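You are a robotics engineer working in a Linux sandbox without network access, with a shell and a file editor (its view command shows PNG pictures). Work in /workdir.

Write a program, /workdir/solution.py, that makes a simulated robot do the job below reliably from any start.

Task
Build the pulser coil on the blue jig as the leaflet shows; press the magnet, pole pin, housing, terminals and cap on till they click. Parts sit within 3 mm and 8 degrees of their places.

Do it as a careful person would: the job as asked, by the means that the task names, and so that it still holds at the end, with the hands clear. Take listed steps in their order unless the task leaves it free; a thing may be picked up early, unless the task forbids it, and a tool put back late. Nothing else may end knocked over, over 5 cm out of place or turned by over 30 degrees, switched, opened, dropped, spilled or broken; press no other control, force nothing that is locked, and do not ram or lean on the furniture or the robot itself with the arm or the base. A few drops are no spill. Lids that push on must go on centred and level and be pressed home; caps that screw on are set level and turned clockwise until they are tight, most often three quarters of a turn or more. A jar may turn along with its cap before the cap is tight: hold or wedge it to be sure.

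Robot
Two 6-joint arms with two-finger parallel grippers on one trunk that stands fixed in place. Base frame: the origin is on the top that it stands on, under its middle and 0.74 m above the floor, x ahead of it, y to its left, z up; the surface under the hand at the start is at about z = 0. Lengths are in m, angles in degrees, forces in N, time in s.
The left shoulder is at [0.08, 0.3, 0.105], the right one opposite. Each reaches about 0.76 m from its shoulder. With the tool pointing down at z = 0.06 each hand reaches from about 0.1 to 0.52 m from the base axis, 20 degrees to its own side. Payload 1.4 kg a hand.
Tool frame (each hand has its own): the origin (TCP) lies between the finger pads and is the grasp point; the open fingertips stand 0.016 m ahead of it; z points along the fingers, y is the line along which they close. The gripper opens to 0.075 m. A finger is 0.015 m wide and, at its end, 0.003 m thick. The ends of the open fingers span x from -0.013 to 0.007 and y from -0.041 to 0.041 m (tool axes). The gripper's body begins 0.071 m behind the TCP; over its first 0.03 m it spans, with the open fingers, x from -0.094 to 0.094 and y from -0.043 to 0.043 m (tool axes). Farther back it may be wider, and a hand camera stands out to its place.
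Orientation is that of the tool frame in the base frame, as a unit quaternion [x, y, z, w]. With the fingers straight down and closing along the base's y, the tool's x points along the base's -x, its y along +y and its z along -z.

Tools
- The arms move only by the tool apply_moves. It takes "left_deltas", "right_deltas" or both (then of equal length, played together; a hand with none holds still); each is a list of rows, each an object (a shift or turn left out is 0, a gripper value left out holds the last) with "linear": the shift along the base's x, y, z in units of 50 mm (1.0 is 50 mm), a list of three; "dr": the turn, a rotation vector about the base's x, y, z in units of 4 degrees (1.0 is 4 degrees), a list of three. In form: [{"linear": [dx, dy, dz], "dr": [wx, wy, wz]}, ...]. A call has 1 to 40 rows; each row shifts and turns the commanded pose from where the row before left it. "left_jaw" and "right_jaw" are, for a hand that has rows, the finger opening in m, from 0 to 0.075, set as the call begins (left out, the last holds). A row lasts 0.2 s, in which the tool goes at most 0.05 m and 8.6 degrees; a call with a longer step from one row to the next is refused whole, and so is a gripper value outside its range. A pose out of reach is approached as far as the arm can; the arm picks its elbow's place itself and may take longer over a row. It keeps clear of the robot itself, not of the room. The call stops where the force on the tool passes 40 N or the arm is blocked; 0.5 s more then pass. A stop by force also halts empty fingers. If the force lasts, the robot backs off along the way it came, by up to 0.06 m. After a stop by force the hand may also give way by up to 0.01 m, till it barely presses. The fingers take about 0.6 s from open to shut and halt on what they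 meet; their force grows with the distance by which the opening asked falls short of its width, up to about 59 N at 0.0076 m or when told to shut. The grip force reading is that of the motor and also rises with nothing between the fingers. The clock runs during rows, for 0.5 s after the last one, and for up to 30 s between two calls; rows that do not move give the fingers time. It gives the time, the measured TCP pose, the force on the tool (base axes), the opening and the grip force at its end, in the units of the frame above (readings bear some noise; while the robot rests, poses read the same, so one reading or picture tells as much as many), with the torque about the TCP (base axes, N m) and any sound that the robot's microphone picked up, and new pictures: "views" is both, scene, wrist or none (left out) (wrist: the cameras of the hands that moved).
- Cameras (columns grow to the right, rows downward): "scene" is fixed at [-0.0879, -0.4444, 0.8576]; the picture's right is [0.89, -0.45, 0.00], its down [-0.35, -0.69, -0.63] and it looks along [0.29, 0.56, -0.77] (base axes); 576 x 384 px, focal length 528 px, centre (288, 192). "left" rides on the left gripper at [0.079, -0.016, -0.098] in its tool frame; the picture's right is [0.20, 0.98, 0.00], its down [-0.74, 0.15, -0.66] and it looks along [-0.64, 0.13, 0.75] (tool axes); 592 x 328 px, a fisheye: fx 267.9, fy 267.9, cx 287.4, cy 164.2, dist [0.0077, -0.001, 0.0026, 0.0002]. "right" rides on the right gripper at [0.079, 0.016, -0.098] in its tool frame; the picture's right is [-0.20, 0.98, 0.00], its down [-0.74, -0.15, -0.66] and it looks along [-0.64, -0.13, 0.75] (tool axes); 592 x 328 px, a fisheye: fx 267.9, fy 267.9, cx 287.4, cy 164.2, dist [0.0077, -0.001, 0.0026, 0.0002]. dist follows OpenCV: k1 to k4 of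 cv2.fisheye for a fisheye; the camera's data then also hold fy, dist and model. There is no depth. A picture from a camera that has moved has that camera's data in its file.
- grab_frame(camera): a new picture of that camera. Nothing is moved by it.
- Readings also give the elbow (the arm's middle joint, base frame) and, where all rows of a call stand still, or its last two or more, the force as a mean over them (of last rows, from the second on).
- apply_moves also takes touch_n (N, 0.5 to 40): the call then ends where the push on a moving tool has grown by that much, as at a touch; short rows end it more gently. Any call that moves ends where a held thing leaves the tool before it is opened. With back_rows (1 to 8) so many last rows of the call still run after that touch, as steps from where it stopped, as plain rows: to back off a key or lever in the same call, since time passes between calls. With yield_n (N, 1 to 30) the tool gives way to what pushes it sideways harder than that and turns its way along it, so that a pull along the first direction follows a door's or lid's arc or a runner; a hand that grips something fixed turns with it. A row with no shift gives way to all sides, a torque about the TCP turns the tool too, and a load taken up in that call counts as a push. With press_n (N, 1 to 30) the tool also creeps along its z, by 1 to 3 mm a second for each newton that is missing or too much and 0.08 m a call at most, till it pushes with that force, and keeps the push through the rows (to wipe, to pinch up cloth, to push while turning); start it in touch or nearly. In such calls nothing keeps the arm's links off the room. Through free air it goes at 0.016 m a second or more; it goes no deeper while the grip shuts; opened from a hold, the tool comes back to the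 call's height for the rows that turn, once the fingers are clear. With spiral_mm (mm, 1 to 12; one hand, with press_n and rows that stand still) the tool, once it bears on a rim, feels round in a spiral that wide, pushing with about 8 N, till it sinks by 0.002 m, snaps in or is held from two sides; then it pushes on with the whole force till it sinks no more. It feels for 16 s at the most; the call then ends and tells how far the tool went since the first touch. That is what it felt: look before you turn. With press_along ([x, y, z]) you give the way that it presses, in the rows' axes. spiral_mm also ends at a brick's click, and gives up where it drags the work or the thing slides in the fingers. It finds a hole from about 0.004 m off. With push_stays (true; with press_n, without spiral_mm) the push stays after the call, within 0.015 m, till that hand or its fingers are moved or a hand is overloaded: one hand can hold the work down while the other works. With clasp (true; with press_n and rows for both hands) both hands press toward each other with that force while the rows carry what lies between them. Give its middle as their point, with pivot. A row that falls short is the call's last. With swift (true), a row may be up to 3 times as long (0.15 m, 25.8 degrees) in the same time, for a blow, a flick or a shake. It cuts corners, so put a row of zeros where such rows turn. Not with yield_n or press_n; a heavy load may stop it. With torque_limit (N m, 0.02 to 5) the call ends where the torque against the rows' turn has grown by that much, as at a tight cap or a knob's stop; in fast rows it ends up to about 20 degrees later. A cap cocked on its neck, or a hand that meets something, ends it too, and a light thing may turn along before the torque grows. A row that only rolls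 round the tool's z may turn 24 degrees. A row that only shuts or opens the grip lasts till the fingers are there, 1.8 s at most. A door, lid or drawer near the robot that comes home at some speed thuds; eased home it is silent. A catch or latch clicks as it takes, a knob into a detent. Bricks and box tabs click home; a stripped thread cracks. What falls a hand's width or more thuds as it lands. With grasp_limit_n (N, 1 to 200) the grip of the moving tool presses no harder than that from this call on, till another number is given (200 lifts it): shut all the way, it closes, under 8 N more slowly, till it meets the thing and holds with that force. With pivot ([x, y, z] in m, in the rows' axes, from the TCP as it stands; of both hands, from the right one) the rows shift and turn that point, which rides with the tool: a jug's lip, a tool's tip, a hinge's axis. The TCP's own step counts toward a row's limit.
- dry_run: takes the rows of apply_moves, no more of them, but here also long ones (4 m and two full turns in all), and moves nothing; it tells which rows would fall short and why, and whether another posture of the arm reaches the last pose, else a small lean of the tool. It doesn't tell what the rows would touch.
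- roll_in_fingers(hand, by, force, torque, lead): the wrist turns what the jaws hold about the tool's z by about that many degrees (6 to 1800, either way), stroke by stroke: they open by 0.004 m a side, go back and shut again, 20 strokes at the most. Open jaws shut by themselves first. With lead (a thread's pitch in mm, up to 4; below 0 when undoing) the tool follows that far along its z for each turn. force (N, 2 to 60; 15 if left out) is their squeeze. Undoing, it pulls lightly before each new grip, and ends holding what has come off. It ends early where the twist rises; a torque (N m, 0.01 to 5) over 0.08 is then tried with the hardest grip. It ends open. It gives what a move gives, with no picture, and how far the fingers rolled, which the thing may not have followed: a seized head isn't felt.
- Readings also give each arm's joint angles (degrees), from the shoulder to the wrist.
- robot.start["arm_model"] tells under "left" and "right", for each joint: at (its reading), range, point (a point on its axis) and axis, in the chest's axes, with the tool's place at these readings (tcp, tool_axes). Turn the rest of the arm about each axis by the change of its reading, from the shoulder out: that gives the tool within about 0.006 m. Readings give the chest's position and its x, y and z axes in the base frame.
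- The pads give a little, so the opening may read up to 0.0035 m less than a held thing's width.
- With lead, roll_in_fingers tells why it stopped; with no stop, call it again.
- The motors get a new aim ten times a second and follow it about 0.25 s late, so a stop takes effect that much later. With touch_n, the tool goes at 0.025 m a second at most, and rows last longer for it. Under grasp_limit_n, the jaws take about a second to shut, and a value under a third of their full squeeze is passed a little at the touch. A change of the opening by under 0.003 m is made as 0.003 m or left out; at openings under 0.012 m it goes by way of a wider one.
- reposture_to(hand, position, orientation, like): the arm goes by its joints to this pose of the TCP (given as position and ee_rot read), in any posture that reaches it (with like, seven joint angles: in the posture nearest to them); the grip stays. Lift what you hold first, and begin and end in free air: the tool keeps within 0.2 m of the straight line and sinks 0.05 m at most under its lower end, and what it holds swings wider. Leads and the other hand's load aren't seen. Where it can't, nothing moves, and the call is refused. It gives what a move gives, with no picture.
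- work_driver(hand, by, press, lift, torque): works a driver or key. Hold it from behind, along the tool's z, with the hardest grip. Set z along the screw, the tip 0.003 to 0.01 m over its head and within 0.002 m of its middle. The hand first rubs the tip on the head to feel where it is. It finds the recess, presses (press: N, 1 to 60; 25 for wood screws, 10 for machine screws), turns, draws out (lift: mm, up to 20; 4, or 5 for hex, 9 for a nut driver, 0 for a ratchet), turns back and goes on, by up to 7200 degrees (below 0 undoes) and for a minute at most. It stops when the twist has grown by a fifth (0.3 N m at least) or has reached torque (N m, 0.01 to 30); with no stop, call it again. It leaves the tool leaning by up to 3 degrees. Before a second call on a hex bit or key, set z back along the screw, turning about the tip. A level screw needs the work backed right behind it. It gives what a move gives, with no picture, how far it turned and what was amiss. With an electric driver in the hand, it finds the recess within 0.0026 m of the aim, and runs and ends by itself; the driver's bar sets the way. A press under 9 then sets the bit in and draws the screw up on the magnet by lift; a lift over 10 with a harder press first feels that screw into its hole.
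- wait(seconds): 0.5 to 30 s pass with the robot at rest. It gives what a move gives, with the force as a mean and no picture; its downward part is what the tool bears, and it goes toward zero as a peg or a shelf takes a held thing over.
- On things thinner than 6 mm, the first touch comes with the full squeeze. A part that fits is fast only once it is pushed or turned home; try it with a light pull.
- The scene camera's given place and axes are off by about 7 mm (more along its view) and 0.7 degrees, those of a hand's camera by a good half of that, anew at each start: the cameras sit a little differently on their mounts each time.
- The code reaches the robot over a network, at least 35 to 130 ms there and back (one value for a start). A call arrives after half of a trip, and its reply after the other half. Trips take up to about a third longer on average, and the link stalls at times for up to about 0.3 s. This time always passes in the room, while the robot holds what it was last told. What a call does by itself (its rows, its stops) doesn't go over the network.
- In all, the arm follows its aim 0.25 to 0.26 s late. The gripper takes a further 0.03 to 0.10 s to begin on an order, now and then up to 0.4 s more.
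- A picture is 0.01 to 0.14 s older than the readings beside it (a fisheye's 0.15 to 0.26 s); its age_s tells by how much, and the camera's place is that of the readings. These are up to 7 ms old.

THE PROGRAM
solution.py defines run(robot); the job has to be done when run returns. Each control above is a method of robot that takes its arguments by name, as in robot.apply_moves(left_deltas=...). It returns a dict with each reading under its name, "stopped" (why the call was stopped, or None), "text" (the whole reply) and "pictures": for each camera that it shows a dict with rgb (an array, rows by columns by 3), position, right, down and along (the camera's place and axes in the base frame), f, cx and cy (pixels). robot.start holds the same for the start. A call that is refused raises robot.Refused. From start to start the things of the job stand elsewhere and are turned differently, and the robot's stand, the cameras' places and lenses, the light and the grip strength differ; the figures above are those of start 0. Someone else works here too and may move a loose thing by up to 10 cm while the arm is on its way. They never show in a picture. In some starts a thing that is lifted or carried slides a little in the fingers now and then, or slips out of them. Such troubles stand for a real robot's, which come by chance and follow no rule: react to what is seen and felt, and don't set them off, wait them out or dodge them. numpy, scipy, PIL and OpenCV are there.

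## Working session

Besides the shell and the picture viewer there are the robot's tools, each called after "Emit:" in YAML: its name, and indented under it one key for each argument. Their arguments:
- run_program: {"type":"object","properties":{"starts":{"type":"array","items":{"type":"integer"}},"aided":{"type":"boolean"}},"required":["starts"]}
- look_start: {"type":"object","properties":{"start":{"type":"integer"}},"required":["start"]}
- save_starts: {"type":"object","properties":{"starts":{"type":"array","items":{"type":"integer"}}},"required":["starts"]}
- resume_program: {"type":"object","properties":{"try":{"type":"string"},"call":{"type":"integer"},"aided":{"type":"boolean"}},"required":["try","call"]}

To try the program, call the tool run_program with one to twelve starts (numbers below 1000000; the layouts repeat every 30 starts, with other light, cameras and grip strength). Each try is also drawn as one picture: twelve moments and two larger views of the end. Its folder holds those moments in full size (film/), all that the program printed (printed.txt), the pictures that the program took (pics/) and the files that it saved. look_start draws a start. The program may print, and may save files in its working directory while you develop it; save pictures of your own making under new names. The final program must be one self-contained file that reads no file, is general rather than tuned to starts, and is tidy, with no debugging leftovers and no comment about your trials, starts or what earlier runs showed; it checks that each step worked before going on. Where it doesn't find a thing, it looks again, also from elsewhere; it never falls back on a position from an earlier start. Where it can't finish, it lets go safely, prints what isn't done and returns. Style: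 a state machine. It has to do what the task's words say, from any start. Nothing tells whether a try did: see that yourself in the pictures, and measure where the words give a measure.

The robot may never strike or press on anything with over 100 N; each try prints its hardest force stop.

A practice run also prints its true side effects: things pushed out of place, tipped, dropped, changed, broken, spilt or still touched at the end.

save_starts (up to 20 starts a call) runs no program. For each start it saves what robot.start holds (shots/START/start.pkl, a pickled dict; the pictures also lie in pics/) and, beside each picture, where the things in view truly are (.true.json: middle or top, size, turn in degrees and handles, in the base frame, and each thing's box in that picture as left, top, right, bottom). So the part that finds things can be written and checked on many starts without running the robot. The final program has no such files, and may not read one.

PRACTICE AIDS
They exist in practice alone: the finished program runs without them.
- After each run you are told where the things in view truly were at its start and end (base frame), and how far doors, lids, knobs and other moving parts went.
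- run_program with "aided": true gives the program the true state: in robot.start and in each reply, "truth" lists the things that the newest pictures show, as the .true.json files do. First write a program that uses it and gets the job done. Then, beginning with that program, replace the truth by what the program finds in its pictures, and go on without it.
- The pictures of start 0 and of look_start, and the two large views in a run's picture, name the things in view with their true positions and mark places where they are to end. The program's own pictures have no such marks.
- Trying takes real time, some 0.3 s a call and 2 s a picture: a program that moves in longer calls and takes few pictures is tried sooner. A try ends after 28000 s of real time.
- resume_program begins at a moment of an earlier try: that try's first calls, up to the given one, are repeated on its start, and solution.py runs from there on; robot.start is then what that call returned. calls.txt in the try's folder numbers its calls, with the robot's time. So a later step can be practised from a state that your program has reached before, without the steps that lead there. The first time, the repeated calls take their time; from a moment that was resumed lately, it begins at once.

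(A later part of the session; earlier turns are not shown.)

```bash
cd /workdir && cat src/f_cell.py src/g_find.py
```

```text
# --------------------------------------------------------------------------- the workplace

@lru_cache(maxsize=32)
def hand_points(narrow, wide):
    """Points on the hand, in tool axes, while its jaws go between two openings (mm)."""
    points = list(product(np.linspace(-94, 94, 11), np.linspace(-45, 45, 5), (-71, -120)))
    points += product((-105, -55, -5), (-40, 0, 40), (-160, -200))
    for z in (15, 11, 6, 0, -7, -15, -25, -36, -48, -60):
        back = np.interp(z, (-62, 15), (-72, -6.9))
        outer = wide / 2 + np.interp(z, (-62, -12, 15), (28, 7.6, 2.9))
        points += product(np.linspace(back, 6.4, 6), (-outer, -narrow / 2, narrow / 2, outer), [z])
    return np.array(points) * MM


class Cell:
    """The robot at its bench, and all that it knows of both."""

    def __init__(self, robot):
        self.link, self.belief = Link(robot), Belief()
        self.arms = [Arm(name, self.link, self.belief) for name in ("right", "left")]
        self.parked = set()
        self.jig = self.rig = self.bench = None
        self.boards, self.loose, self.built = [], [], []

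    def photo(self, arm):
        view = View(self.link.call("grab_frame", camera=arm.name)["pictures"][arm.name])
        view.pose = arm.camera.pose()
        view.blockers = [(arm.fingers.shape, inverse(arm.camera.local()), 0.8 * MM)]
        return view

    @property
    def fixtures(self):
        return [self.jig, *self.boards]

    @property
    def things(self):
        return self.fixtures + self.built + self.loose

    def sight(self, arm, view, thing, least=0.3):
        """Look for a thing in a hand's new picture and, if it is there, learn from it."""
        seen = view.in_blue() if thing is self.jig else copy(view) if thing is arm.fingers else view
        if thing is arm.fingers:
            seen.blockers = []
        found = thing.find(arm.camera, seen, self.things + [arm.held] * bool(arm.held), least)
        view.pose = arm.camera.pose()
        return found

    def sight_carried(self, arm, view):
        """Look at the part in a hand. If it fits far better elsewhere, it has slid in the fingers."""
        before, outcomes = self.belief.state(), []
        swivel = 0 if arm.held.kind.round else 8
        for slide, doubt in ((spread(0, 0), 0), (spread((2.5, 0, 3), (0, swivel, 0)), 0.1)):
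            self.belief.restore(before)
            self.belief.loosen(arm.held, slide)
            found = self.sight(arm, view, arm.held)
            outcomes.append(((found.merit if found else 0.25) - doubt, self.belief.state()))
        self.belief.restore(max(outcomes, key=lambda outcome: outcome[0])[1])

    def glimpse_jig(self, arm, view):
        """Take in roughly where a hand's picture has the jig, so that its edges can be found."""
        def where():
            return inverse(arm.camera.pose()) @ self.jig.pose()

        if (place := spot_jig(view)) is not None:
            rates = self.belief.rates(where, arm.camera.keys + self.jig.keys)[:3]
            self.belief.measure(rates, gap(where(), inverse(view.pose) @ place)[:3], [6 * MM] * 3)

    def touches(self, thing, corners, height):
        """Take in that the lowest of these corners of a thing is at this height."""
        def where():
            return pose(min(apply(thing.pose(), corners), key=lambda point: point[2]))

        rates = self.belief.rates(where, thing.keys)[2:3]
        self.belief.measure(rates, [height - where()[2, 3]], [0.4 * MM])

    def risk(self, tool, points, but=None):
        """A measure of how near points that ride on a tool come to anything: 3 for a touch."""
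        margin = 0.07 * np.maximum(FINGERTIP[0, 2] - points[:, 2], 0)
        points = apply(tool, points)
        gaps = [4 * (points[:, 2] - margin).min(), (self.bench.wall_distance(points) - margin).min()]
        near = [thing for thing in self.things if thing is not but and norm(thing.position - tool[:3, 3]) < 0.22]
        gaps += [thing.distance(points, margin, 4 if thing in self.boards else 1).min()
                 for thing in near + [self.rig] * bool(self.rig)]
        return 3 * np.exp(-np.array(gaps) / (2.5 * MM)).sum()

    def way(self, arm, goal):
        """The lowest route to a goal that keeps the hand and its load well clear."""
        if not self.bench:
            return arm.route(goal, min(arm.pose()[2, 3], goal[2, 3]))
        points = hand_points(0, round(arm.opening / MM) + 5)
        if arm.held:
            points = np.r_[points, apply(arm.held.local(), arm.held.shape.corners)]
        routes = []
        for tucked, height in product((False, True), np.arange(0.075 if arm.held else 0.06, 0.16, 0.015)):
            route = arm.route(goal, height, tucked)
            level = [a for a in route if a[2, 3] > height - MM]
            routes.append((max(self.risk(shifted(a, -UP * 8 * MM), points) for a in level), route))
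            if routes[-1][0] < 0.1:
                break
        return min(routes, key=lambda r: r[0])[1]

    def travel(self, arm, goal, **options):
        if arm.stopped:
            arm.lift(0.02)
        arm.move(self.way(arm, arm.within_reach(goal)), **options)
        if norm(gap(arm.aim, arm.reading)[:3]) > 15 * MM:
            raise Setback(f"something holds the {arm.name} arm back")

    def park(self, but=None):
        for arm in self.arms:
            if arm is not but and arm not in self.parked:
                out = arm.side * 12 * DEG
                goal = hand_pose(arm.chain.foot + towards(out) * 0.23 + UP * 0.14, out)
                self.travel(arm, goal)
                self.parked.add(arm)

    def may_reach(self, arm, goal):
        self.park(but=arm)
        try:
            return arm.may_reach(arm.within_reach(goal))
        except Setback:
            return False

    def go(self, arm, goal, **options):
        self.park(but=arm)
        self.parked.discard(arm)
        self.travel(arm, goal, rest=1, **options)

    def look_at(self, arm, point, distance, lean, swing=0.0):
        """A picture of a point from this far, just ahead of the fingertips; swing turns the hand.
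        None if the arm can't get there."""
        tool = hand_pose(point, bearing(point - arm.chain.foot) - arm.side * swing * DEG, lean * DEG)
        tool = tool @ pose(-apply(arm.camera.local(), unit(np.array([0, -0.22, 1])) * distance))
        if self.bench and self.risk(tool, hand_points(0, 75)) > 1 or not self.may_reach(arm, tool):
            return None
        self.go(arm, tool, jaw=0.075)
        return self.photo(arm)

    def look_around(self, stations):
        """Pictures from those stations that can be reached, placed by the jig where they show it."""
        for arm, *station in stations:
            if view := self.look_at(arm, *station):
                self.sight(arm, view, self.jig, 0.5)
                yield view

    def add_loose(self, kind, place):
        tilt, heading = (0.2, 0.01) if kind.round and abs(place[2, 2]) > 0.9 else (1, 3)
        self.loose.append(Thing(self.belief, place, spread((3, 3, 0.5), (tilt, tilt, heading)), kind.shape, kind=kind))
        return self.loose[-1]


# -------------------------------------------------------------------------- finding things

PITCH = 2 * MM  # of the grids that are laid over the bench
SURVEYED = 0.3, 0.4  # how far the bench is searched around the jig


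def grid(middle, half, height=0.0):
    x, y = np.meshgrid(*(m + np.arange(-h, h, PITCH) for m, h in zip(middle, half)))
    return np.dstack([x, y, 0 * x + height])


def best_cover(image, points, half):
    """Where on a grid a rectangle has the image's highest mean: that mean and the rectangle's pose."""
    offsets, options = grid((0, 0), [norm(half)] * 2), []
    for heading in np.arange(0, 180, 3) * DEG:
        inside = np.float32((np.abs(offsets @ turn(UP * heading))[..., :2] < half).all(-1))
        cover = cv2.filter2D(image, -1, inside / inside.sum(), borderType=cv2.BORDER_CONSTANT)
        options.append((cover.max(), heading, cover.argmax()))
    cover, heading, index = max(options)
    return cover, pose(points.reshape(-1, 3)[index], turn(UP * heading))


def opened(mask, size):
    return cv2.morphologyEx(np.uint8(mask), cv2.MORPH_OPEN, np.ones(np.broadcast_to(size, 2), np.uint8))


def closed(mask, size):
    return 1 - opened(np.pad(1 - mask, size, constant_values=1), size)[size:-size, size:-size]


def largest_patch(mask):
    _, labels, stats, _ = cv2.connectedComponentsWithStats(np.uint8(mask))
    return np.uint8(labels == 1 + np.argmax([*stats[1:, cv2.CC_STAT_AREA], 0]))


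def spot_jig(view):
    """The rough pose of the jig, if this picture shows it."""
    points = grid((0.3, 0), (0.22, 0.3), 0.75 * JIG_TOP)
    pixels, seen = view.sees(points)
    blue = np.float32((cv2.remap(view.in_blue().rgb, pixels, None, cv2.INTER_LINEAR) > 50) & (seen > 0))
    cover, place = best_cover(cv2.GaussianBlur(blue, (0, 0), 2), points, JIG.points.max((0, 1))[:2])
    return shifted(place, UP * 0.25 * JIG_TOP) if cover > 0.7 else None


class Bench:
    """Where the bench is, where it is bare, and the wall that the leaflet makes at its back."""

    def __init__(self, origin, top, bare, walled):
        self.origin, self.top = origin, top > walled
        self.room, before, behind = (cv2.distanceTransform(mask, cv2.DIST_L2, 5) * PITCH
                                     for mask in (bare, 1 - walled, walled))
        self.wall = before - behind

    def index(self, points):
        index = np.clip((points - self.origin)[..., 1::-1] / PITCH + 0.5, 0, np.array(self.wall.shape) - 1).astype(int)
        return index[..., 0], index[..., 1]

    def bears(self, points):
        return self.top[self.index(points)]

    def wall_distance(self, points):
        """The wall is taken to lean back from its foot."""
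        return 0.87 * self.wall[self.index(points)] + 0.5 * points[..., 2]

    def bare_spots(self):
        """Some points of bare bench, and how much room each has."""
        rows, columns = np.array(np.nonzero(self.room[::4, ::4])) * 4
        return self.origin + np.c_[columns, rows, 0 * rows] * PITCH, self.room[rows, columns]


@dataclass(eq=False)
class Lead:
    """A place where a part seems to lie. A merit above zero seldom comes by chance."""

    LIKELY, SURE = -0.11, 0.12

    kind: Kind
    place: np.ndarray
    merit: float
    inspected: bool = False

    @property
    def promise(self):
        return self.merit + 0.1 * (not self.inspected)

    def near(self, point, reach):
        return norm((self.place[:3, 3] - point)[:2]) < reach


class Finder:
    """Finds things in several pictures, which it lays together on a grid over the bench."""

    SHIFTS = np.array([s for s in product(range(-6, 7), repeat=2) if norm(s) < 6.5]) * 1.6 * MM

    def __init__(self, cell, views, doubt, points):
        self.cell, self.views, self.doubt, self.points = cell, views, doubt, points
        self.lay_out()

    def lay_out(self):
        self.level = self.level_at(self.points)
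        self.seen = [view.sees(self.points + UP * (self.level[..., None] + BOARD_TOP)) for view in self.views]

    def level_at(self, points):
        """The height of what lies under these points."""
        return np.max([(thing.distance(points * [1, 1, 0] + UP * 8 * MM) < 0) * thing.position[2]
                       for thing in self.cell.fixtures], axis=0)

    def paint(self, view, name):
        """A paint in a view, but for where the known parts are."""
        image = np.float32(view.paints[name]) / 255
        for part in self.cell.built + self.cell.loose:
            pixels = view.project(apply(part.pose(), part.shape.corners))
            if view.shows(pixels).any():
                hull = cv2.convexHull(np.int32(pixels.round()))
                cv2.polylines(cv2.fillConvexPoly(image, hull, 0), [hull], True, 0, 14 if name == "steel" else 5)
        return image

    def mosaic(self, paint):
        total = sum(cv2.remap(self.paint(view, paint), pixels, None, cv2.INTER_LINEAR) * weight
                    for view, (pixels, weight) in zip(self.views, self.seen))
        return np.float32(total / (sum(weight for _, weight in self.seen) + 0.2))

    def best_views(self, points, count):
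        """Some views that show these points well, and from different sides."""
        merits = np.array([view.sees(points)[1].mean() * (view.sees(points)[1] > 0).mean() ** 3 for view in self.views])
        rays = unit(np.array([view.pose[:3, 3] for view in self.views]) - points.mean(0))
        best = []
        while len(best) < count and merits.max() > 0.05:
            best.append(self.views[merits.argmax()])
            merits = merits * np.minimum(norm(rays - rays[merits.argmax()]) / 0.6, 1)
        return best

    def fit(self, shape, place, scale, views, align=False):
        """A shape fitted to these views, and how well it fits them. It may align the views, too."""
        belief = Belief()
        thing = Thing(belief, place, scale, shape)
        cameras = [Thing(belief, view.pose, self.doubt) for view in views]
        found = [thing.find(camera, view.evened, self.cell.things, 0.15) for camera, view in zip(cameras, views)]
        for camera, view in zip(cameras, views * align):
            view.pose = camera.pose()
        gain = sum(each.share * (each.merit - 0.3) for each in found if each)
        return thing, 0.3 + gain / sum(0.4 + 0.6 * each.share if each else 1 for each in found)

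    def bench(self):
        bare, wood, blue, grey = (self.mosaic(paint) for paint in ("bench", "wood", "blue", "grey"))
        walled = (grey + blue > 0.6) & (self.points[..., 0] > self.cell.jig.position[0] + 0.1)
        walled = largest_patch(opened(closed(opened(walled, 5), 5), (45, 7)))
        return Bench(self.points[0, 0].copy(), closed(opened(bare + wood + blue > 0.4, 7), 45),
                     np.uint8(bare > 0.4), np.maximum.accumulate(walled, axis=1))

    def find_boards(self):
        """The boards lie where rectangles of their sizes cover the most wood.
        The tall test rig stands on the wood that is left."""
        wood, details = self.mosaic("wood") - 0.5, self.mosaic("steel")
        for shape in BOARDS:
            cover, place = best_cover(wood, self.points + UP * BOARD_TOP, shape.corners.max(0)[:2])
            if cover > 0.2:
                ends = place, place @ pose(rotation=turn(UP * np.pi))
                sockets = [shape.distance(apply(inverse(end), self.points + UP * 1.5 * BOARD_TOP)) for end in ends]
                place = ends[np.argmax([details[distance < 2 * MM].sum() for distance in sockets])]
                board = Thing(Belief(), place, spread(0, 0), shape)
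                self.refit(board, spread((3, 3, 0.1), (0.05, 0.05, 1.5)))
                wood[board.distance(self.points) < 5 * MM] = -0.5
                self.cell.boards.append(board)
        behind = self.points[..., 0] > self.cell.jig.position[0]
        foot = self.points[largest_patch((wood > -0.2) & behind & (self.cell.bench.wall > 0)) > 0]
        if len(foot) > 150:
            self.cell.rig = Thing(Belief(), pose(foot.min(0) - RIG.corners.min(0)), spread(0, 0), RIG)
        self.lay_out()

    def refit(self, board, scale):
        """Make a board and the views that show its edges agree."""
        edges = apply(board.pose(), board.shape.points[:, 0])
        if views := [view for view in self.views if view.sees(edges)[1].mean() > 0.3]:
            board.place = self.fit(board.shape, board.place, scale, views, align=True)[0].pose()

    def candidates(self, kind, count):
        """Points of the bench where the pictures have a patch of a part's paint and size."""
        paint, size = self.mosaic(kind.paint), kind.radius / PITCH
        paint -= cv2.morphologyEx(paint, cv2.MORPH_OPEN, cv2.getStructuringElement(cv2.MORPH_ELLIPSE, (int(3 * size) | 1,) * 2))
        merit = cv2.GaussianBlur(paint, (0, 0), size / 3.5) - 0.8 * cv2.GaussianBlur(paint, (0, 0), size * 1.2)
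        for board in self.cell.boards:
            merit *= board.distance(self.points + UP * 2 * BOARD_TOP) > 5 * MM
        merit *= self.cell.bench.bears(self.points)
        for _ in range(count):
            index = np.unravel_index(merit.argmax(), merit.shape)
            if merit[index] < 0.04:
                return
            yield self.points[index] + UP * self.level[index]
            merit[norm(self.points - self.points[index]) < 0.9 * kind.radius] = 0

    def poses_at(self, kind, point):
        """The ways a part may lie at this point; a large one may have one side up on an edge."""
        places = [pose(point - UP * kind.shape.lowest(pose(rotation=rest)), rest) for rest in kind.rests]
        near = norm((self.points - point)[..., :2]) < kind.radius + 4 * MM
        uphill = (self.level[near] - self.level[near].mean()) @ self.points[near]
        if not kind.round and np.ptp(self.level[near]) > 5 * MM:
            tilt = np.cross(unit(uphill), UP) * BOARD_TOP / (1.2 * kind.radius)
            places += [shifted(place, np.r_[0, 0, 6 * MM - point[2], tilt]) for place in places if place[2, 2] > 0.9]
        return places

    def glance(self, kind, place, views):
        """Slide a part's outline over these views: how well it fits at best, and where."""
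        scores, spots = [], []
        for view in views:
            local = inverse(view.pose) @ place
            outline = Outline(view.evened, kind.shape, local, [])
            if len(outline.at) < 5:
                return 0, place
            shifts = self.SHIFTS * view.focal / norm(local[:3, 3]) * (1 if kind.round else 1.4)
            swept = outline.sweep(shifts)
            scores.append(swept.max() - 0.6 * swept.mean())
            spots.append(view.on_level(view.pixels(local[:3, 3]) + shifts[swept.argmax()], place[2, 3]))
        middle = np.median(spots, axis=0)
        return np.mean(scores) - 0.01 * norm(spots - middle).mean() / self.doubt[0], pose(middle, place[:3, :3])

    def painted(self, kind, place, views):
        """How much of a part at this place has its paint."""
        points = apply(place, kind.shape.corners * (0.5 if kind.round else 0.4))
        return np.mean([np.percentile(cv2.remap(self.paint(view, kind.paint), np.float32(view.project(points))[None],
                                                None, cv2.INTER_LINEAR), 70) for view in views])

    def settled(self, kind, part):
        """A fitted part's pose once it rests on the surface that suits it best."""
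        place, slot = part.pose(), part.belief.slots[part]
        askew = min((turn_between(place[:3, :3] @ rest[2], UP) for rest in kind.rests), key=norm)
        if kind.round or norm(askew) < 4.5 * DEG:
            place = shifted(place, np.r_[0, 0, 0, askew])
        slope, options = part.belief.cov[slot[2], slot[:3]], []
        for level in (0, 3 * MM, 7 * MM, BOARD_TOP, JIG_TOP):
            rise = level - kind.shape.lowest(place)
            there = shifted(place, slope / slope[2] * rise)
            body, under = apply(there, kind.shape.points[:, 0]), np.r_[there[:2, 3], level]
            sunk = max(0, *(-thing.distance(body).min() for thing in self.cell.fixtures))
            afloat = min(level, *(abs(thing.distance(under)) for thing in self.cell.fixtures))
            options.append((rise ** 2 / slope[2] / 2 + (sunk ** 2 + afloat ** 2) / MM ** 2, there))
        return min(options, key=lambda option: option[0])

    @staticmethod
    def hollows(place, views):
        """How plainly a housing at this place has its mouth and its middle hole where the pictures are dark."""
        half, total = HOUSING.shape.corners.max(0), 0
        for view in views:
            def light(face, *alongs):
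                spots = apply(place, [face * half + AHEAD * x * MM for x in alongs])
                return np.log(cv2.remap(view.rgb, np.float32(view.project(spots))[None], None, cv2.INTER_LINEAR).mean() + 25)

            eye = unit(apply(inverse(place), view.pose[:3, 3]))
            if eye[2] > 0:
                darker = light(UP, -10, -8, 8, 10) - light(UP, -1, 1)
            else:
                walls = [light(face * np.sign(eye), 0) for face in (AHEAD, ACROSS)]
                darker = np.average(walls, weights=eye[:2] ** 2) - light(-UP, -12, -6, 6, 12)
            total += max(abs(eye[2]) - 0.15, 0) * (darker - (0.1 if eye[2] > 0 else 0.25))
        return total

    def judged(self, kind, place, views):
        """How well a part fits near this pose, and its exact pose."""
        beside = min(thing.distance(place[:3, 3]) for thing in self.cell.fixtures) < kind.radius + 5 * MM
        tilt = 7 if beside and not kind.round else 0.7
        scale = spread((2.5, 2.5, 4 if beside else 0.5), (tilt, tilt, 6))
        part, merit = self.fit(kind.shape, place, scale, views)
        if kind is HOUSING:
            sides = [part.pose() @ pose(rotation=turn(AHEAD * angle * DEG)) for angle in (0, 90, 180, 270)]
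            if index := np.argmax([self.hollows(side, views) for side in sides]):
                part, merit = self.fit(kind.shape, sides[index], scale, views)
        misfit, place = self.settled(kind, part)
        merit += min(self.painted(kind, place, views) - 0.4, 0) - 0.02 * (place[2, 2] < 0.5) - 0.004 * misfit
        among_plugs = self.cell.rig and abs(place[1, 3] - self.cell.rig.position[1]) < RIG.corners[:, 1].max()
        return Lead(kind, place, merit - kind.chance - 0.08 * bool(among_plugs))

    def leads(self, kind, count):
        """Where such a part may lie that isn't known yet, the likeliest place first."""
        fits, leads = [], []
        for point in self.candidates(kind, count * (3 if kind is PIN else 1)):
            views = self.best_views(point + kind.shape.corners[::7] + UP * kind.height / 2, 3)
            glances = [self.glance(kind, place, views[:2]) for place in self.poses_at(kind, point) if views]
            places = [place for _, place in sorted(glances, key=lambda glance: -glance[0])]
            upright = [place for place in places[3:] if place[2, 2] > 0.9]
            fits += [self.judged(kind, place, views) for place in places[:3] + upright[:1]]
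            if any(fit.merit > Lead.SURE for fit in fits):
                break
        for lead in sorted(fits, key=lambda fit: -fit.merit):
            if all(norm(gap(lead.place, other.place)[:2]) > 1.5 * kind.radius for other in leads):
                leads.append(lead)
        return leads
```

```bash
cd /workdir && cat src/h_plan.py
```

```text
# ------------------------------------------------------------------------ choosing a grip

@dataclass
class Plan:
    """How to take a part, and where to."""

    arm: Arm
    grip: np.ndarray  # the tool's pose in the part's frame
    width: float  # of the part between the fingers
    opening: float
    cost: float
    hold: np.ndarray = None  # the same grip in the frame that the part has on the jig
    spot: np.ndarray = None  # or else the tool's pose for setting it down on the bench

    @property
    def steep(self):
        """Whether the fingers stand at a steep angle to the part's axis, as on a lying terminal."""
        return self.grip[2, 2] > -np.cos(40 * DEG)


class Planner:
    """Finds a way to bring a part to its seat or, failing that, into a better pose on the bench."""

    LEANS = np.array([-36, -30, -20, -10, 0, 10, 20, 30, 36]) * DEG

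    def __init__(self, cell, part, seat, failed=(), setbacks=0):
        self.cell, self.part, self.seat, self.failed = cell, part, seat, failed
        self.too_risky = 9 + 2 * setbacks
        self.kind, self.place = part.kind, part.pose()
        self.quarters = round(tilt_of(self.place) / (np.pi / 2))

    def best(self):
        grips = sorted(self.grips(), key=lambda plan: plan.cost)
        for finish in (self.to_seat, self.to_its_foot, self.to_free_spot):
            plans = (finish(grip) for grip in grips if self.can_take(grip))
            while some := list(islice(filter(None, plans), 16)):
                for plan in sorted(some, key=lambda plan: plan.cost):
                    end = plan.spot if plan.hold is None else self.seat @ plan.hold
                    if all(self.cell.may_reach(plan.arm, goal) for goal in (self.place @ plan.grip, end)):
                        return plan
        raise Setback("neither hand can take it where it lies")

    def grips(self):
        if self.kind.round and not self.quarters:
            axes = [towards(angle) for angle in np.arange(24) * 15 * DEG]
        else:
            axes = [axis for axis in (*np.eye(3), *-np.eye(3)) if abs(self.place[2, :3] @ axis) < 0.45]
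        for axis, lean in product(axes, self.LEANS):
            across = self.place[:3, :3] @ axis
            down = unit(across * across[2] - UP)
            rotation = np.c_[np.cross(across, down), across, down] @ turn(-ACROSS * lean)
            width = (*self.kind.size, self.kind.height)[np.abs(axis).argmax()]
            risk, opening, tool = self.safest(self.place @ self.grip_at(self.place[:3, :3].T @ rotation), width)
            for arm in self.cell.arms * int(risk < self.too_risky):
                repeats = sum(np.exp(-norm(gap(tool, other)[3:]) / 0.6) for other in self.failed)
                cost = risk + self.strain(arm, tool) + 2 * repeats + 0.3 * (width > self.kind.size[1])
                yield Plan(arm, inverse(self.place) @ tool, width, opening, cost)

    def safest(self, tool, width):
        """Where it is tight, the jaws open less and grip a little off the part's middle."""
        short = self.kind.shape.lowest(self.place) + 0.6 * MM - apply(tool, FINGERTIP)[:, 2].min()
        options = []
        for off in (0, -3, 3):
            aside = shifted(tool, UP * max(short, 0) + np.cross(tool[:3, 1], UP) * off * MM)
            for play in (10, 6.5, 4.5):
                opening, handicap = width + play * MM, 12 / play - 1.2 + abs(off) / 2
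                if not options or handicap < min(options)[0] < 100:
                    options.append((self.risk(aside, width, opening) + handicap, opening, aside))
        return min(options)

    def grip_at(self, rotation):
        """The tool's pose in the part's frame when it is turned like this."""
        tips = FINGERTIP @ rotation.T
        onward = UP if rotation[2, 2] > 0.2 else -UP
        position = (rotation[:, 2] * 7.8 * MM - tips.mean(0)) * [1, 1, 0]
        return pose(position + onward * (self.kind.height / 2 - self.kind.bare - (tips @ onward).max()), rotation)

    def risk(self, tool, narrow, wide):
        return self.cell.risk(tool, hand_points(round(narrow / MM), round(wide / MM)), self.part)

    @staticmethod
    def strain(arm, tool):
        """How awkward a pose is for an arm."""
        out = (tool[:3, 3] - arm.chain.foot)[:2]
        roll = wrapped(bearing(tool[:3, 1]) - bearing(out) - np.pi / 2)
        lean = np.arcsin(tool[2, 0])
        return (roll / 1.4) ** 2 + max(lean, -1.5 * lean) / 0.4 + ((norm(out) - 0.31) / 0.17) ** 2

    @staticmethod
    def can_lower(arm, tool, height):
        return all(arm.room(shifted(tool, UP * z)) > 3 * DEG for z in (0, height))

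    def can_take(self, plan):
        return self.can_lower(plan.arm, self.place @ plan.grip, 0.035)

    def to_seat(self, plan):
        if plan.steep and (self.kind is not TERMINAL or plan.grip[2, 2] > -np.cos(62 * DEG)):
            return None
        options = []
        for angle in np.arange(0, 360, 15 if self.kind.round else 180) * DEG:
            hold = pose(rotation=turn(UP * angle)) @ plan.grip
            cost = self.strain(plan.arm, self.seat @ hold)
            if cost < 7:
                options.append((cost + self.risk(self.seat @ hold, plan.width, plan.width + 6 * MM), hold))
        for cost, hold in sorted(options, key=lambda option: option[0]):
            if cost < self.too_risky and self.can_lower(plan.arm, self.seat @ hold, self.kind.travel + 0.012):
                return replace(plan, hold=hold, cost=plan.cost + cost)
        return None

    def to_its_foot(self, plan):
        """Tip it so far that it falls a quarter turn nearer to upright. A terminal wouldn't stand."""
        return self.to_bench(plan, self.quarters - 1) if self.quarters and self.kind is not TERMINAL else None

    def to_free_spot(self, plan):
        return self.to_bench(plan, self.quarters)

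    def put_away(self, plan):
        """The tool's pose for setting down a part that is in the hand."""
        plan = replace(plan, grip=inverse(self.part.local()))
        if plan := self.to_bench(plan, 0) or self.to_bench(plan, 1):
            return plan.spot
        raise Setback("there is no room to set it down")

    def to_bench(self, plan, quarters):
        options = []
        spot = self.free_spots[plan.arm]
        out = bearing(spot - plan.arm.chain.foot)
        for roll, lean in product(np.arange(-100, 101, 20) * DEG, self.LEANS):
            place = hand_pose(spot, out + roll, lean) @ inverse(plan.grip)
            askew = abs(tilt_of(place) - quarters * np.pi / 2)
            if askew < 30 * DEG:
                tool = shifted(place, -UP * self.kind.shape.lowest(place)) @ plan.grip
                foot_outward = quarters % 2 * (1 - place[:3, 2] @ towards(out))
                options.append((askew / (5 * DEG) + 4 * foot_outward + self.strain(plan.arm, tool)
                                + self.risk(tool, plan.width, plan.width + 20 * MM), tool))
        for cost, tool in sorted(options, key=lambda option: option[0]):
            if self.can_lower(plan.arm, tool, 0.03):
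                return replace(plan, spot=tool, cost=plan.cost + cost)
        return None

    @cached_property
    def free_spots(self):
        """For each arm, a handy spot of bare bench with much room around it."""
        spots, room = self.cell.bench.bare_spots()
        room = np.minimum(room, spots[:, 0] - 0.13)
        for thing in self.cell.things:
            room = np.minimum(room, thing.distance(spots))
        return {arm: spots[(np.minimum(room, 0.06) - 0.2 * np.abs(norm(spots - arm.chain.foot) - 0.32)
                            - 0.2 * np.maximum(norm(spots - [0.24, 0, 0]) - 0.08, 0)).argmax()]
                for arm in self.cell.arms}
```

```bash
cd /workdir && cat src/i_job.py
```

```text
# --------------------------------------------------------------------------------- the job

class State(Enum):
    FIND_JIG = auto()
    CALIBRATE = auto()
    SURVEY = auto()
    INSPECT = auto()
    GRASP = auto()
    SET_DOWN = auto()
    CARRY = auto()
    INSERT = auto()
    PRESS = auto()
    RELEASE = auto()
    CHECK = auto()
    TAMP = auto()
    RECOVER = auto()
    FINISH = auto()
    END = auto()


class Job:
    """The state machine. Each state is the method of its name, which returns the next state."""

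    MOST_SETBACKS = 12  # for one step
    BRACKET_PLAY = spread((0.8, 0.8, 0.1), (0.1, 0.1, 1.2))
    CLOSE_LOOKS = (0.17, 10), (0.2, -12), (0.22, 28)  # distance and lean
    SEARCH = [towards(angle) * radius * MM
              for radius, count in ((0, 3), (1.1, 6), (2.2, 10))
              for angle in np.arange(count) * 2 * np.pi / count]

    def __init__(self, robot):
        self.cell = Cell(robot)
        self.part = self.plan = None
        self.leads, self.visited, self.failed = [], [], []
        self.setbacks = self.surveys = self.searches = self.carries = self.pecks = self.presses = 0

    def run(self):
        state = State.FIND_JIG
        while state is not State.END:
            try:
                state = getattr(self, state.name.lower())()
            except Setback as setback:
                print(f"{self.kind.name}: {setback}")
                state = self.once_more(State.RECOVER)

    def once_more(self, state):
        self.setbacks += 1
        return state if self.setbacks <= self.MOST_SETBACKS else State.FINISH

    # What the states share

    @property
    def missing(self):
        return [kind for kind, _ in STEPS[len(self.cell.built):]]

    @property
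    def kind(self):
        return self.missing[0]

    @property
    def arm(self):
        return self.plan.arm

    @property
    def clicked(self):
        return self.cell.link.clicks > sum(part.kind.clicks for part in self.cell.built)

    @property
    def gripping(self):
        return -4 * MM < self.arm.opening - self.plan.width < 1.5 * MM

    def check_grip(self):
        if not self.gripping:
            raise Setback("it isn't between the fingers as it should be")

    def seat(self):
        """Where the part of this step belongs."""
        cell = self.cell
        kind, along = STEPS[len(cell.built)]
        base = [cell.jig, *(part for part in cell.built if not part.kind.round)][-1].pose()
        height = cell.jig.position[2] + kind.seat + kind.height / 2
        return pose([*apply(base, AHEAD * along)[:2], height], turn(UP * bearing(base[:3, 0])))

    def off_seat(self):
        return gap(self.seat(), self.part.pose())

    def above_seat(self, height):
        """The tool's pose that holds the part this high over its seat."""
        return shifted(self.seat(), UP * height) @ inverse(self.part.local())

    def watch(self, carried=False):
        """Look at the work, and at the part in the hand, which may have slid."""
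        cell, arm = self.cell, self.arm
        view = cell.photo(arm)
        cell.sight(arm, view, cell.jig, 0.5)
        if carried:
            cell.sight_carried(arm, view)
        elif arm.held:
            cell.belief.loosen(arm.held, spread((0.2, 0, 0.3), 0))
            cell.sight(arm, view, arm.held, 0.4)
        for part in cell.built:
            if part.kind is BRACKET:
                cell.belief.fade(part, 0.95)
            if not part.kind.round:
                cell.sight(arm, view, part)
        return view

    def let_go(self, opening):
        """Open the fingers and draw them up off the part."""
        arm, part = self.arm, self.part
        if arm.held:
            part.put(part.pose(), spread(1.5, 3))
            arm.held = None
        arm.set_jaw(opening)
        top = apply(part.pose(), part.shape.corners)[:, 2].max()
        arm.lift(max(top - apply(arm.pose(), FINGERTIP)[:, 2].min(), 0) + 12 * MM)

    def expect_part(self):
        """Note that the part should lie about where it was last known to be."""
        self.leads.append(Lead(self.kind, self.part.pose(), 1.0))

    # The states

    def find_jig(self):
        """The scene camera shows the jig; if it doesn't, the hands look for it."""
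        cell = self.cell

        def views():
            if not self.setbacks:
                yield View(cell.link.robot.start["pictures"]["scene"])
            cell.park()
            if self.setbacks % 2 == 0:
                yield View(cell.link.call("grab_frame", camera="scene")["pictures"]["scene"])
            for arm, x in product(cell.arms, (0.25, 0.35)):
                yield cell.look_at(arm, AHEAD * x, 0.25, 15, 5 * self.setbacks)

        for view in filter(None, views()):
            if (place := spot_jig(view)) is not None:
                cell.jig = Thing(cell.belief, place, spread((14, 14, 0.3), (0.05, 0.05, 2.5)), JIG)
                return State.CALIBRATE
        raise Setback("the jig is nowhere to be seen")

    def calibrate(self):
        """Look at the jig from several sides, to learn where the hands and their cameras truly are."""
        cell = self.cell
        for arm in cell.arms:
            seen = 0
            for station in ((0.23, 12, 0), (0.19, -10, -45), (0.2, 25, -30), (0.19, -5, 40)):
                if view := cell.look_at(arm, cell.jig.position, *station):
                    cell.sight(arm, view, arm.fingers)
                    if not seen:
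                        cell.glimpse_jig(arm, view)
                    seen += bool(cell.sight(arm, view, cell.jig, 0.5))
            if seen < 3 - self.setbacks // 2:
                raise Setback(f"the {arm.name} hand doesn't see the jig where it seemed to be")
        return State.SURVEY

    def survey(self):
        """Look over the whole bench for the parts, each time from other places."""
        cell, stations = self.cell, []
        middle = cell.jig.position * [1, 1, 0]
        aside = towards(2.4 * self.surveys) * 0.04 * bool(self.surveys)
        self.surveys += 1
        for arm in cell.arms[::-1]:
            stations += [(arm, middle + aside + [x, y * arm.side, 0], 0.25, lean) for x, y, lean in
                         ((-0.13, 0.06, 5), (0, 0.05, 15), (0.11, 0.06, 22), (0.11, 0.21, 20), (0, 0.23, 8))]
            stations.append((arm, arm.chain.foot + aside + towards(-0.6 * arm.side) * 0.17, 0.23, -12))
        cell.boards, cell.loose, self.leads, self.visited = [], [], [], []
        finder = Finder(cell, list(cell.look_around(stations)), spread(2.5, 0.5), grid(middle, SURVEYED))
        cell.bench = finder.bench()
        finder.find_boards()
        for kind in sorted(self.missing, key=PLAINEST_FIRST.index):
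            leads = finder.leads(kind, 5)
            self.leads += leads[:2 + 3 * self.searches]
            if leads and leads[0].merit > Lead.LIKELY:
                cell.add_loose(kind, leads[0].place)
        return State.INSPECT

    @property
    def enough(self):
        """A doubtful find counts only once the whole bench has been searched for a better one."""
        return Lead.LIKELY * (1 if self.searches else 0.5)

    def best_lead(self):
        leads = [lead for lead in self.leads if lead.kind is self.kind and lead.promise > self.enough]
        return max(leads, key=lambda lead: lead.promise) if leads and len(self.visited) < 8 else None

    def inspect(self):
        """Take a close look at where the next part seems to lie, and at all that lies around it."""
        cell, lead = self.cell, self.best_lead()
        if not lead:
            self.searches += 1
            raise Setback("it isn't in sight")
        self.leads.remove(lead)
        point = np.minimum(lead.place[:3, 3], [1, 1, 0.03])
        self.visited.append(point)
        arms = sorted(cell.arms, key=lambda arm: abs(norm(point - arm.chain.foot) - 0.33))
        stations = [(arm, point, distance, lean, swing + 15 * np.sin(2.4 * self.setbacks))
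                    for (distance, lean), arm, swing in product(self.CLOSE_LOOKS, arms, (-25, 25, -55, 55, 0))]
        views = list(islice(cell.look_around(stations), 2 + (self.setbacks > 1)))
        if not views:
            raise Setback("no hand can get a close look at it")
        finder = Finder(cell, views, spread(1.5, 0.3), grid(point, (0.07, 0.07)))
        for board in cell.boards:
            finder.refit(board, spread((4, 4, 0.1), (0.05, 0.05, 1)))
        finder.lay_out()
        self.leads = [other for other in self.leads if other.kind is not self.kind or not other.near(point, 0.02)]
        older = list(self.leads)
        for found, part in self.take_stock(finder, lead):
            if found.kind is self.kind and found.near(point, 0.03) and found.merit > self.enough:
                self.part = part
                return State.GRASP if found.merit > 0 or lead.inspected or found is self.best_lead() else State.INSPECT
        self.leads = [other for other in self.leads if other not in older or other.kind is not self.kind
                      or other.merit > min(lead.merit - 0.08, 0)]
        return State.INSPECT

    def take_stock(self, finder, lead):
        """Find anew the parts that lie around a lead. One whose two ends look alike is taken
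        not to have turned round."""
        cell, finds = self.cell, []
        stale = [part for part in cell.loose if lead.near(part.position, 0.06)]
        cell.loose = [part for part in cell.loose if part not in stale]
        for kind in sorted(self.missing, key=PLAINEST_FIRST.index):
            leads = finder.leads(kind, 2)
            if found := max(leads, key=lambda each: each.merit + 0.05 * each.near(self.visited[-1], 0.02), default=None):
                if kind in REVERSIBLE and found.place[:3, 2] @ lead.place[:3, 2] < -0.3 and kind is lead.kind:
                    found.place = turned_over(found.place)
                found.inspected = any(found.near(spot, 0.03) for spot in self.visited)
                self.leads.append(found)
                same = [part for part in stale if part.kind is kind and found.near(part.position, 0.02)]
                if found.merit > (Lead.LIKELY if same or kind is self.kind else 0.05):
                    stale = [part for part in stale if part not in same]
                    finds.append((found, cell.add_loose(kind, found.place)))
        cell.loose += [part for part in stale if part.kind is not self.kind and not self.setbacks]
        return finds

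    def grasp(self):
        cell, part = self.cell, self.part
        plan = self.plan = Planner(cell, part, self.seat(), self.failed, self.setbacks).best()
        arm = plan.arm

        def above(height):
            return shifted(part.pose() @ plan.grip, UP * height)

        self.failed.append(above(0))
        rise = apply(part.pose(), part.shape.corners)[:, 2].max() - apply(above(0), FINGERTIP)[:, 2].min()
        cell.go(arm, above(rise + 12 * MM), jaw=plan.opening + 15 * MM)
        if not cell.sight(arm, cell.photo(arm), part):
            raise Setback("it isn't where it was")
        arm.move([above(rise + 3 * MM)], pace=0.005, rest=2, jaw=plan.opening)
        arm.settle(above(rise + 3 * MM), 0.7 * MM, 3)
        arm.nudge(gap(arm.pose(), above(2 * MM)), pace=0.004)
        cell.sight(arm, cell.photo(arm), part)
        if part.kind.round:
            self.feel_floor(above(0))
        arm.settle(above(0), 0.6 * MM, 5)
        if norm(gap(arm.pose(), above(0))[:3]) > 3 * MM:
            raise Setback("the fingers don't get down beside it")
        arm.send([], rest=7, jaw=0, grasp_limit_n=45)
        if not self.gripping:
            arm.set_jaw(plan.opening)
            raise Setback("the fingers don't get hold of it")
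        self.leads = [lead for lead in self.leads if lead.kind is not part.kind or not lead.near(part.position, 0.01)]
        self.visited, self.searches, self.carries, self.pecks = [], 0, 0, 0
        slip = gap(inverse(plan.grip), inverse(arm.pose()) @ part.pose()) * [1, 0, 1, 0, 1, 0]
        part.put(shifted(inverse(plan.grip if plan.hold is None else plan.hold), slip),
                 spread((0.8, 0.3, 1.2), (0.7, 2, 0.7)), arm)
        cell.loose.remove(part)
        arm.held = part
        arm.lift(0.02)
        self.check_grip()
        return State.SET_DOWN if plan.hold is None else State.CARRY

    def feel_floor(self, tool):
        """Touch the surface beside the part, as pictures tell too little of a small part's distance."""
        cell, arm = self.cell, self.arm
        floor = self.part.shape.lowest(self.part.pose())
        drop = apply(tool, FINGERTIP)[:, 2].min() - floor
        if cell.risk(shifted(tool, UP * (1.5 * MM - drop)), arm.points(), self.part) < 2.5:
            arm.settle(tool, 1.2 * MM, 2)
            if arm.lower(drop + 7 * MM) and abs(apply(arm.pose(), FINGERTIP)[:, 2].min() - floor) < 4.5 * MM:
                cell.touches(arm, FINGERTIP, floor)
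            arm.nudge(UP * (arm.lag + drop), pace=0.004)

    def set_down(self):
        """Put the part on the bench, to take it anew from there."""
        cell, arm, part = self.cell, self.arm, self.part
        spot = self.plan.spot
        if spot is None:
            spot = Planner(cell, part, self.seat()).put_away(self.plan)
        cell.go(arm, shifted(spot, UP * 8 * MM), pace=0.02)
        arm.lower(20 * MM)
        arm.nudge(UP * (arm.lag - MM), pace=0.004)
        self.let_go(self.plan.width + 20 * MM)
        self.expect_part()
        return self.once_more(State.INSPECT)

    def carry(self):
        """Bring the part over its seat. A small one first touches the rim, which tells its height."""
        cell, arm, kind = self.cell, self.arm, self.kind
        self.carries += 1
        self.pecks = self.presses = 0
        across = unit(self.above_seat(0)[:3, 1] * [1, 1, 0])
        aside = across * np.copysign(6 * MM, across @ (cell.jig.position - self.seat()[:3, 3]))
        aside *= kind.round and kind.travel > 0
        cell.go(arm, shifted(self.above_seat(kind.travel + 12 * MM), aside), pace=0.02)
        self.check_grip()
        self.watch(carried=True)
        arm.move([shifted(self.above_seat(kind.travel + 4 * MM), aside)], pace=0.004, rest=1)
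        if kind.round and arm.lower(11 * MM):
            self.check_grip()
            cell.touches(self.part, kind.shape.corners, JIG_TOP + kind.seat + kind.travel)
        self.watch()
        return State.INSERT

    def insert(self):
        """Set the part on its seat. While it lands on a rim, lift it a little and try beside that."""
        arm, kind = self.arm, self.kind
        if self.clicked:
            return State.PRESS
        if self.pecks == len(self.SEARCH):
            raise Setback("it doesn't go into its seat")
        height = min(self.off_seat()[2] + 2 * MM, kind.travel + 3 * MM)
        goal = shifted(self.above_seat(height), self.SEARCH[self.pecks])
        lifted = shifted(arm.aim, UP * (arm.lag + 1.5 * MM + goal[2, 3] - arm.pose()[2, 3]))
        arm.send([lifted, shifted(lifted, gap(arm.pose(), goal) * [1, 1, 0, 1, 1, 1] * 0.8)], pace=0.004, rest=1)
        if not self.pecks:
            arm.settle(goal, 0.6 * MM, 3)
        arm.lower(self.off_seat()[2] + 4 * MM)
        self.pecks += 1
        self.check_grip()
        if kind.guided and self.off_seat()[2] < min(0.6 * kind.travel, 3.6 * MM):
            return State.PRESS
        if self.pecks % 4 == 1 or not kind.guided:
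            self.watch()
        centred = norm(self.off_seat()[:2] - self.SEARCH[self.pecks - 1][:2]) < (0.6 + 0.15 * self.pecks) * MM
        return State.PRESS if centred and not kind.guided else State.INSERT

    def press(self):
        """Push the part down, harder and harder till it clicks."""
        arm, part, kind = self.arm, self.part, self.kind
        joints = arm.joints
        self.presses += 1
        for force in (10, 17, 23, 29) if kind.clicks else (6,):
            arm.push(joints, part.position, force)
            if self.clicked:
                break
        arm.push(joints, part.position, 1)
        if self.clicked or not arm.held:
            return State.RELEASE
        if self.plan.steep:
            part.place = turned_over(part.place)
            raise Setback("it doesn't click with this end down")
        if self.presses > 5:
            raise Setback("it doesn't click")
        return State.RELEASE if kind.guided else State.INSERT

    def release(self):
        self.let_go(self.plan.width + 6 * MM)
        return State.CHECK

    def check(self):
        """A part is home once it has clicked or, if it isn't one that clicks, is seen in its seat."""
        cell, part, kind = self.cell, self.part, self.kind
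        part.put(self.seat(), spread(0.3, 0.4) if self.clicked else spread(1.5, (3, 3, 0.01 if kind.round else 2)))
        cell.loose.append(part)
        seen = cell.sight(self.arm, self.watch(), part, 0.4)
        seated = seen and norm(self.off_seat()[:3]) < (4 if kind.clicks else 2.8) * MM and tilt_of(part.pose()) < 7 * DEG
        cell.loose.remove(part)
        if self.clicked or seated and not kind.clicks:
            base = cell.built[0] if cell.built else cell.jig
            part.put(inverse(base.pose()) @ self.seat(), spread(0.3, 0.4) if cell.built else self.BRACKET_PLAY, base)
            cell.built.append(part)
            self.failed, self.setbacks = [], 0
            return State.INSPECT if self.missing else State.FINISH
        if not seated:
            self.expect_part()
            raise Setback("it doesn't sit right")
        if self.presses < 3:
            return State.TAMP
        self.part = cell.add_loose(kind, turned_over(self.seat()) if kind in REVERSIBLE else self.seat())
        return self.once_more(State.GRASP)

    def tamp(self):
        """Press on the part's top with the shut fingertips."""
        cell, arm, kind = self.cell, self.arm, self.kind

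        def above(height):
            top = apply(self.seat(), [0 if kind.round else 13 * MM, 0, kind.height / 2 + height])
            return hand_pose(top, bearing(top - arm.chain.foot)) @ pose(-FINGERTIP.mean(0))

        cell.go(arm, above(15 * MM), jaw=0)
        self.watch()
        arm.settle(above(7 * MM), 0.6 * MM)
        arm.lower(12 * MM)
        return State.PRESS

    def recover(self):
        """Get clear after a setback, and take the step up again from where that is possible."""
        cell = self.cell
        if not cell.bench:
            return State.FIND_JIG
        if self.plan and self.clicked:
            return State.RELEASE
        if self.plan and self.arm.held:
            self.arm.set_jaw(0)
            if self.gripping:
                self.arm.lift(0.015)
                return State.CARRY if self.plan.spot is None and self.carries < 2 and not self.pecks else State.SET_DOWN
            self.let_go(self.plan.width + 6 * MM)
            if norm(self.off_seat()[:2]) < 4 * MM:
                return State.CHECK
            self.expect_part()
        for arm in cell.arms:
            if arm.pose()[2, 3] < 0.06:
                arm.lift(0.065 - arm.pose()[2, 3])
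        return State.INSPECT if self.best_lead() else State.SURVEY

    def finish(self):
        """Put down what is still held, take the hands away and tell what isn't done."""
        if self.plan and self.arm.held:
            with suppress(Setback):
                self.set_down()
            if self.arm.held:
                with suppress(Setback):
                    self.arm.lower(0.2)
                    self.let_go(self.plan.width + 10 * MM)
        with suppress(Setback):
            self.cell.park()
        print("Not done: " + ", ".join(kind.name for kind in self.missing) if self.missing else "The coil is built.")
        return State.END


def run(robot):
    Job(robot).run()
```

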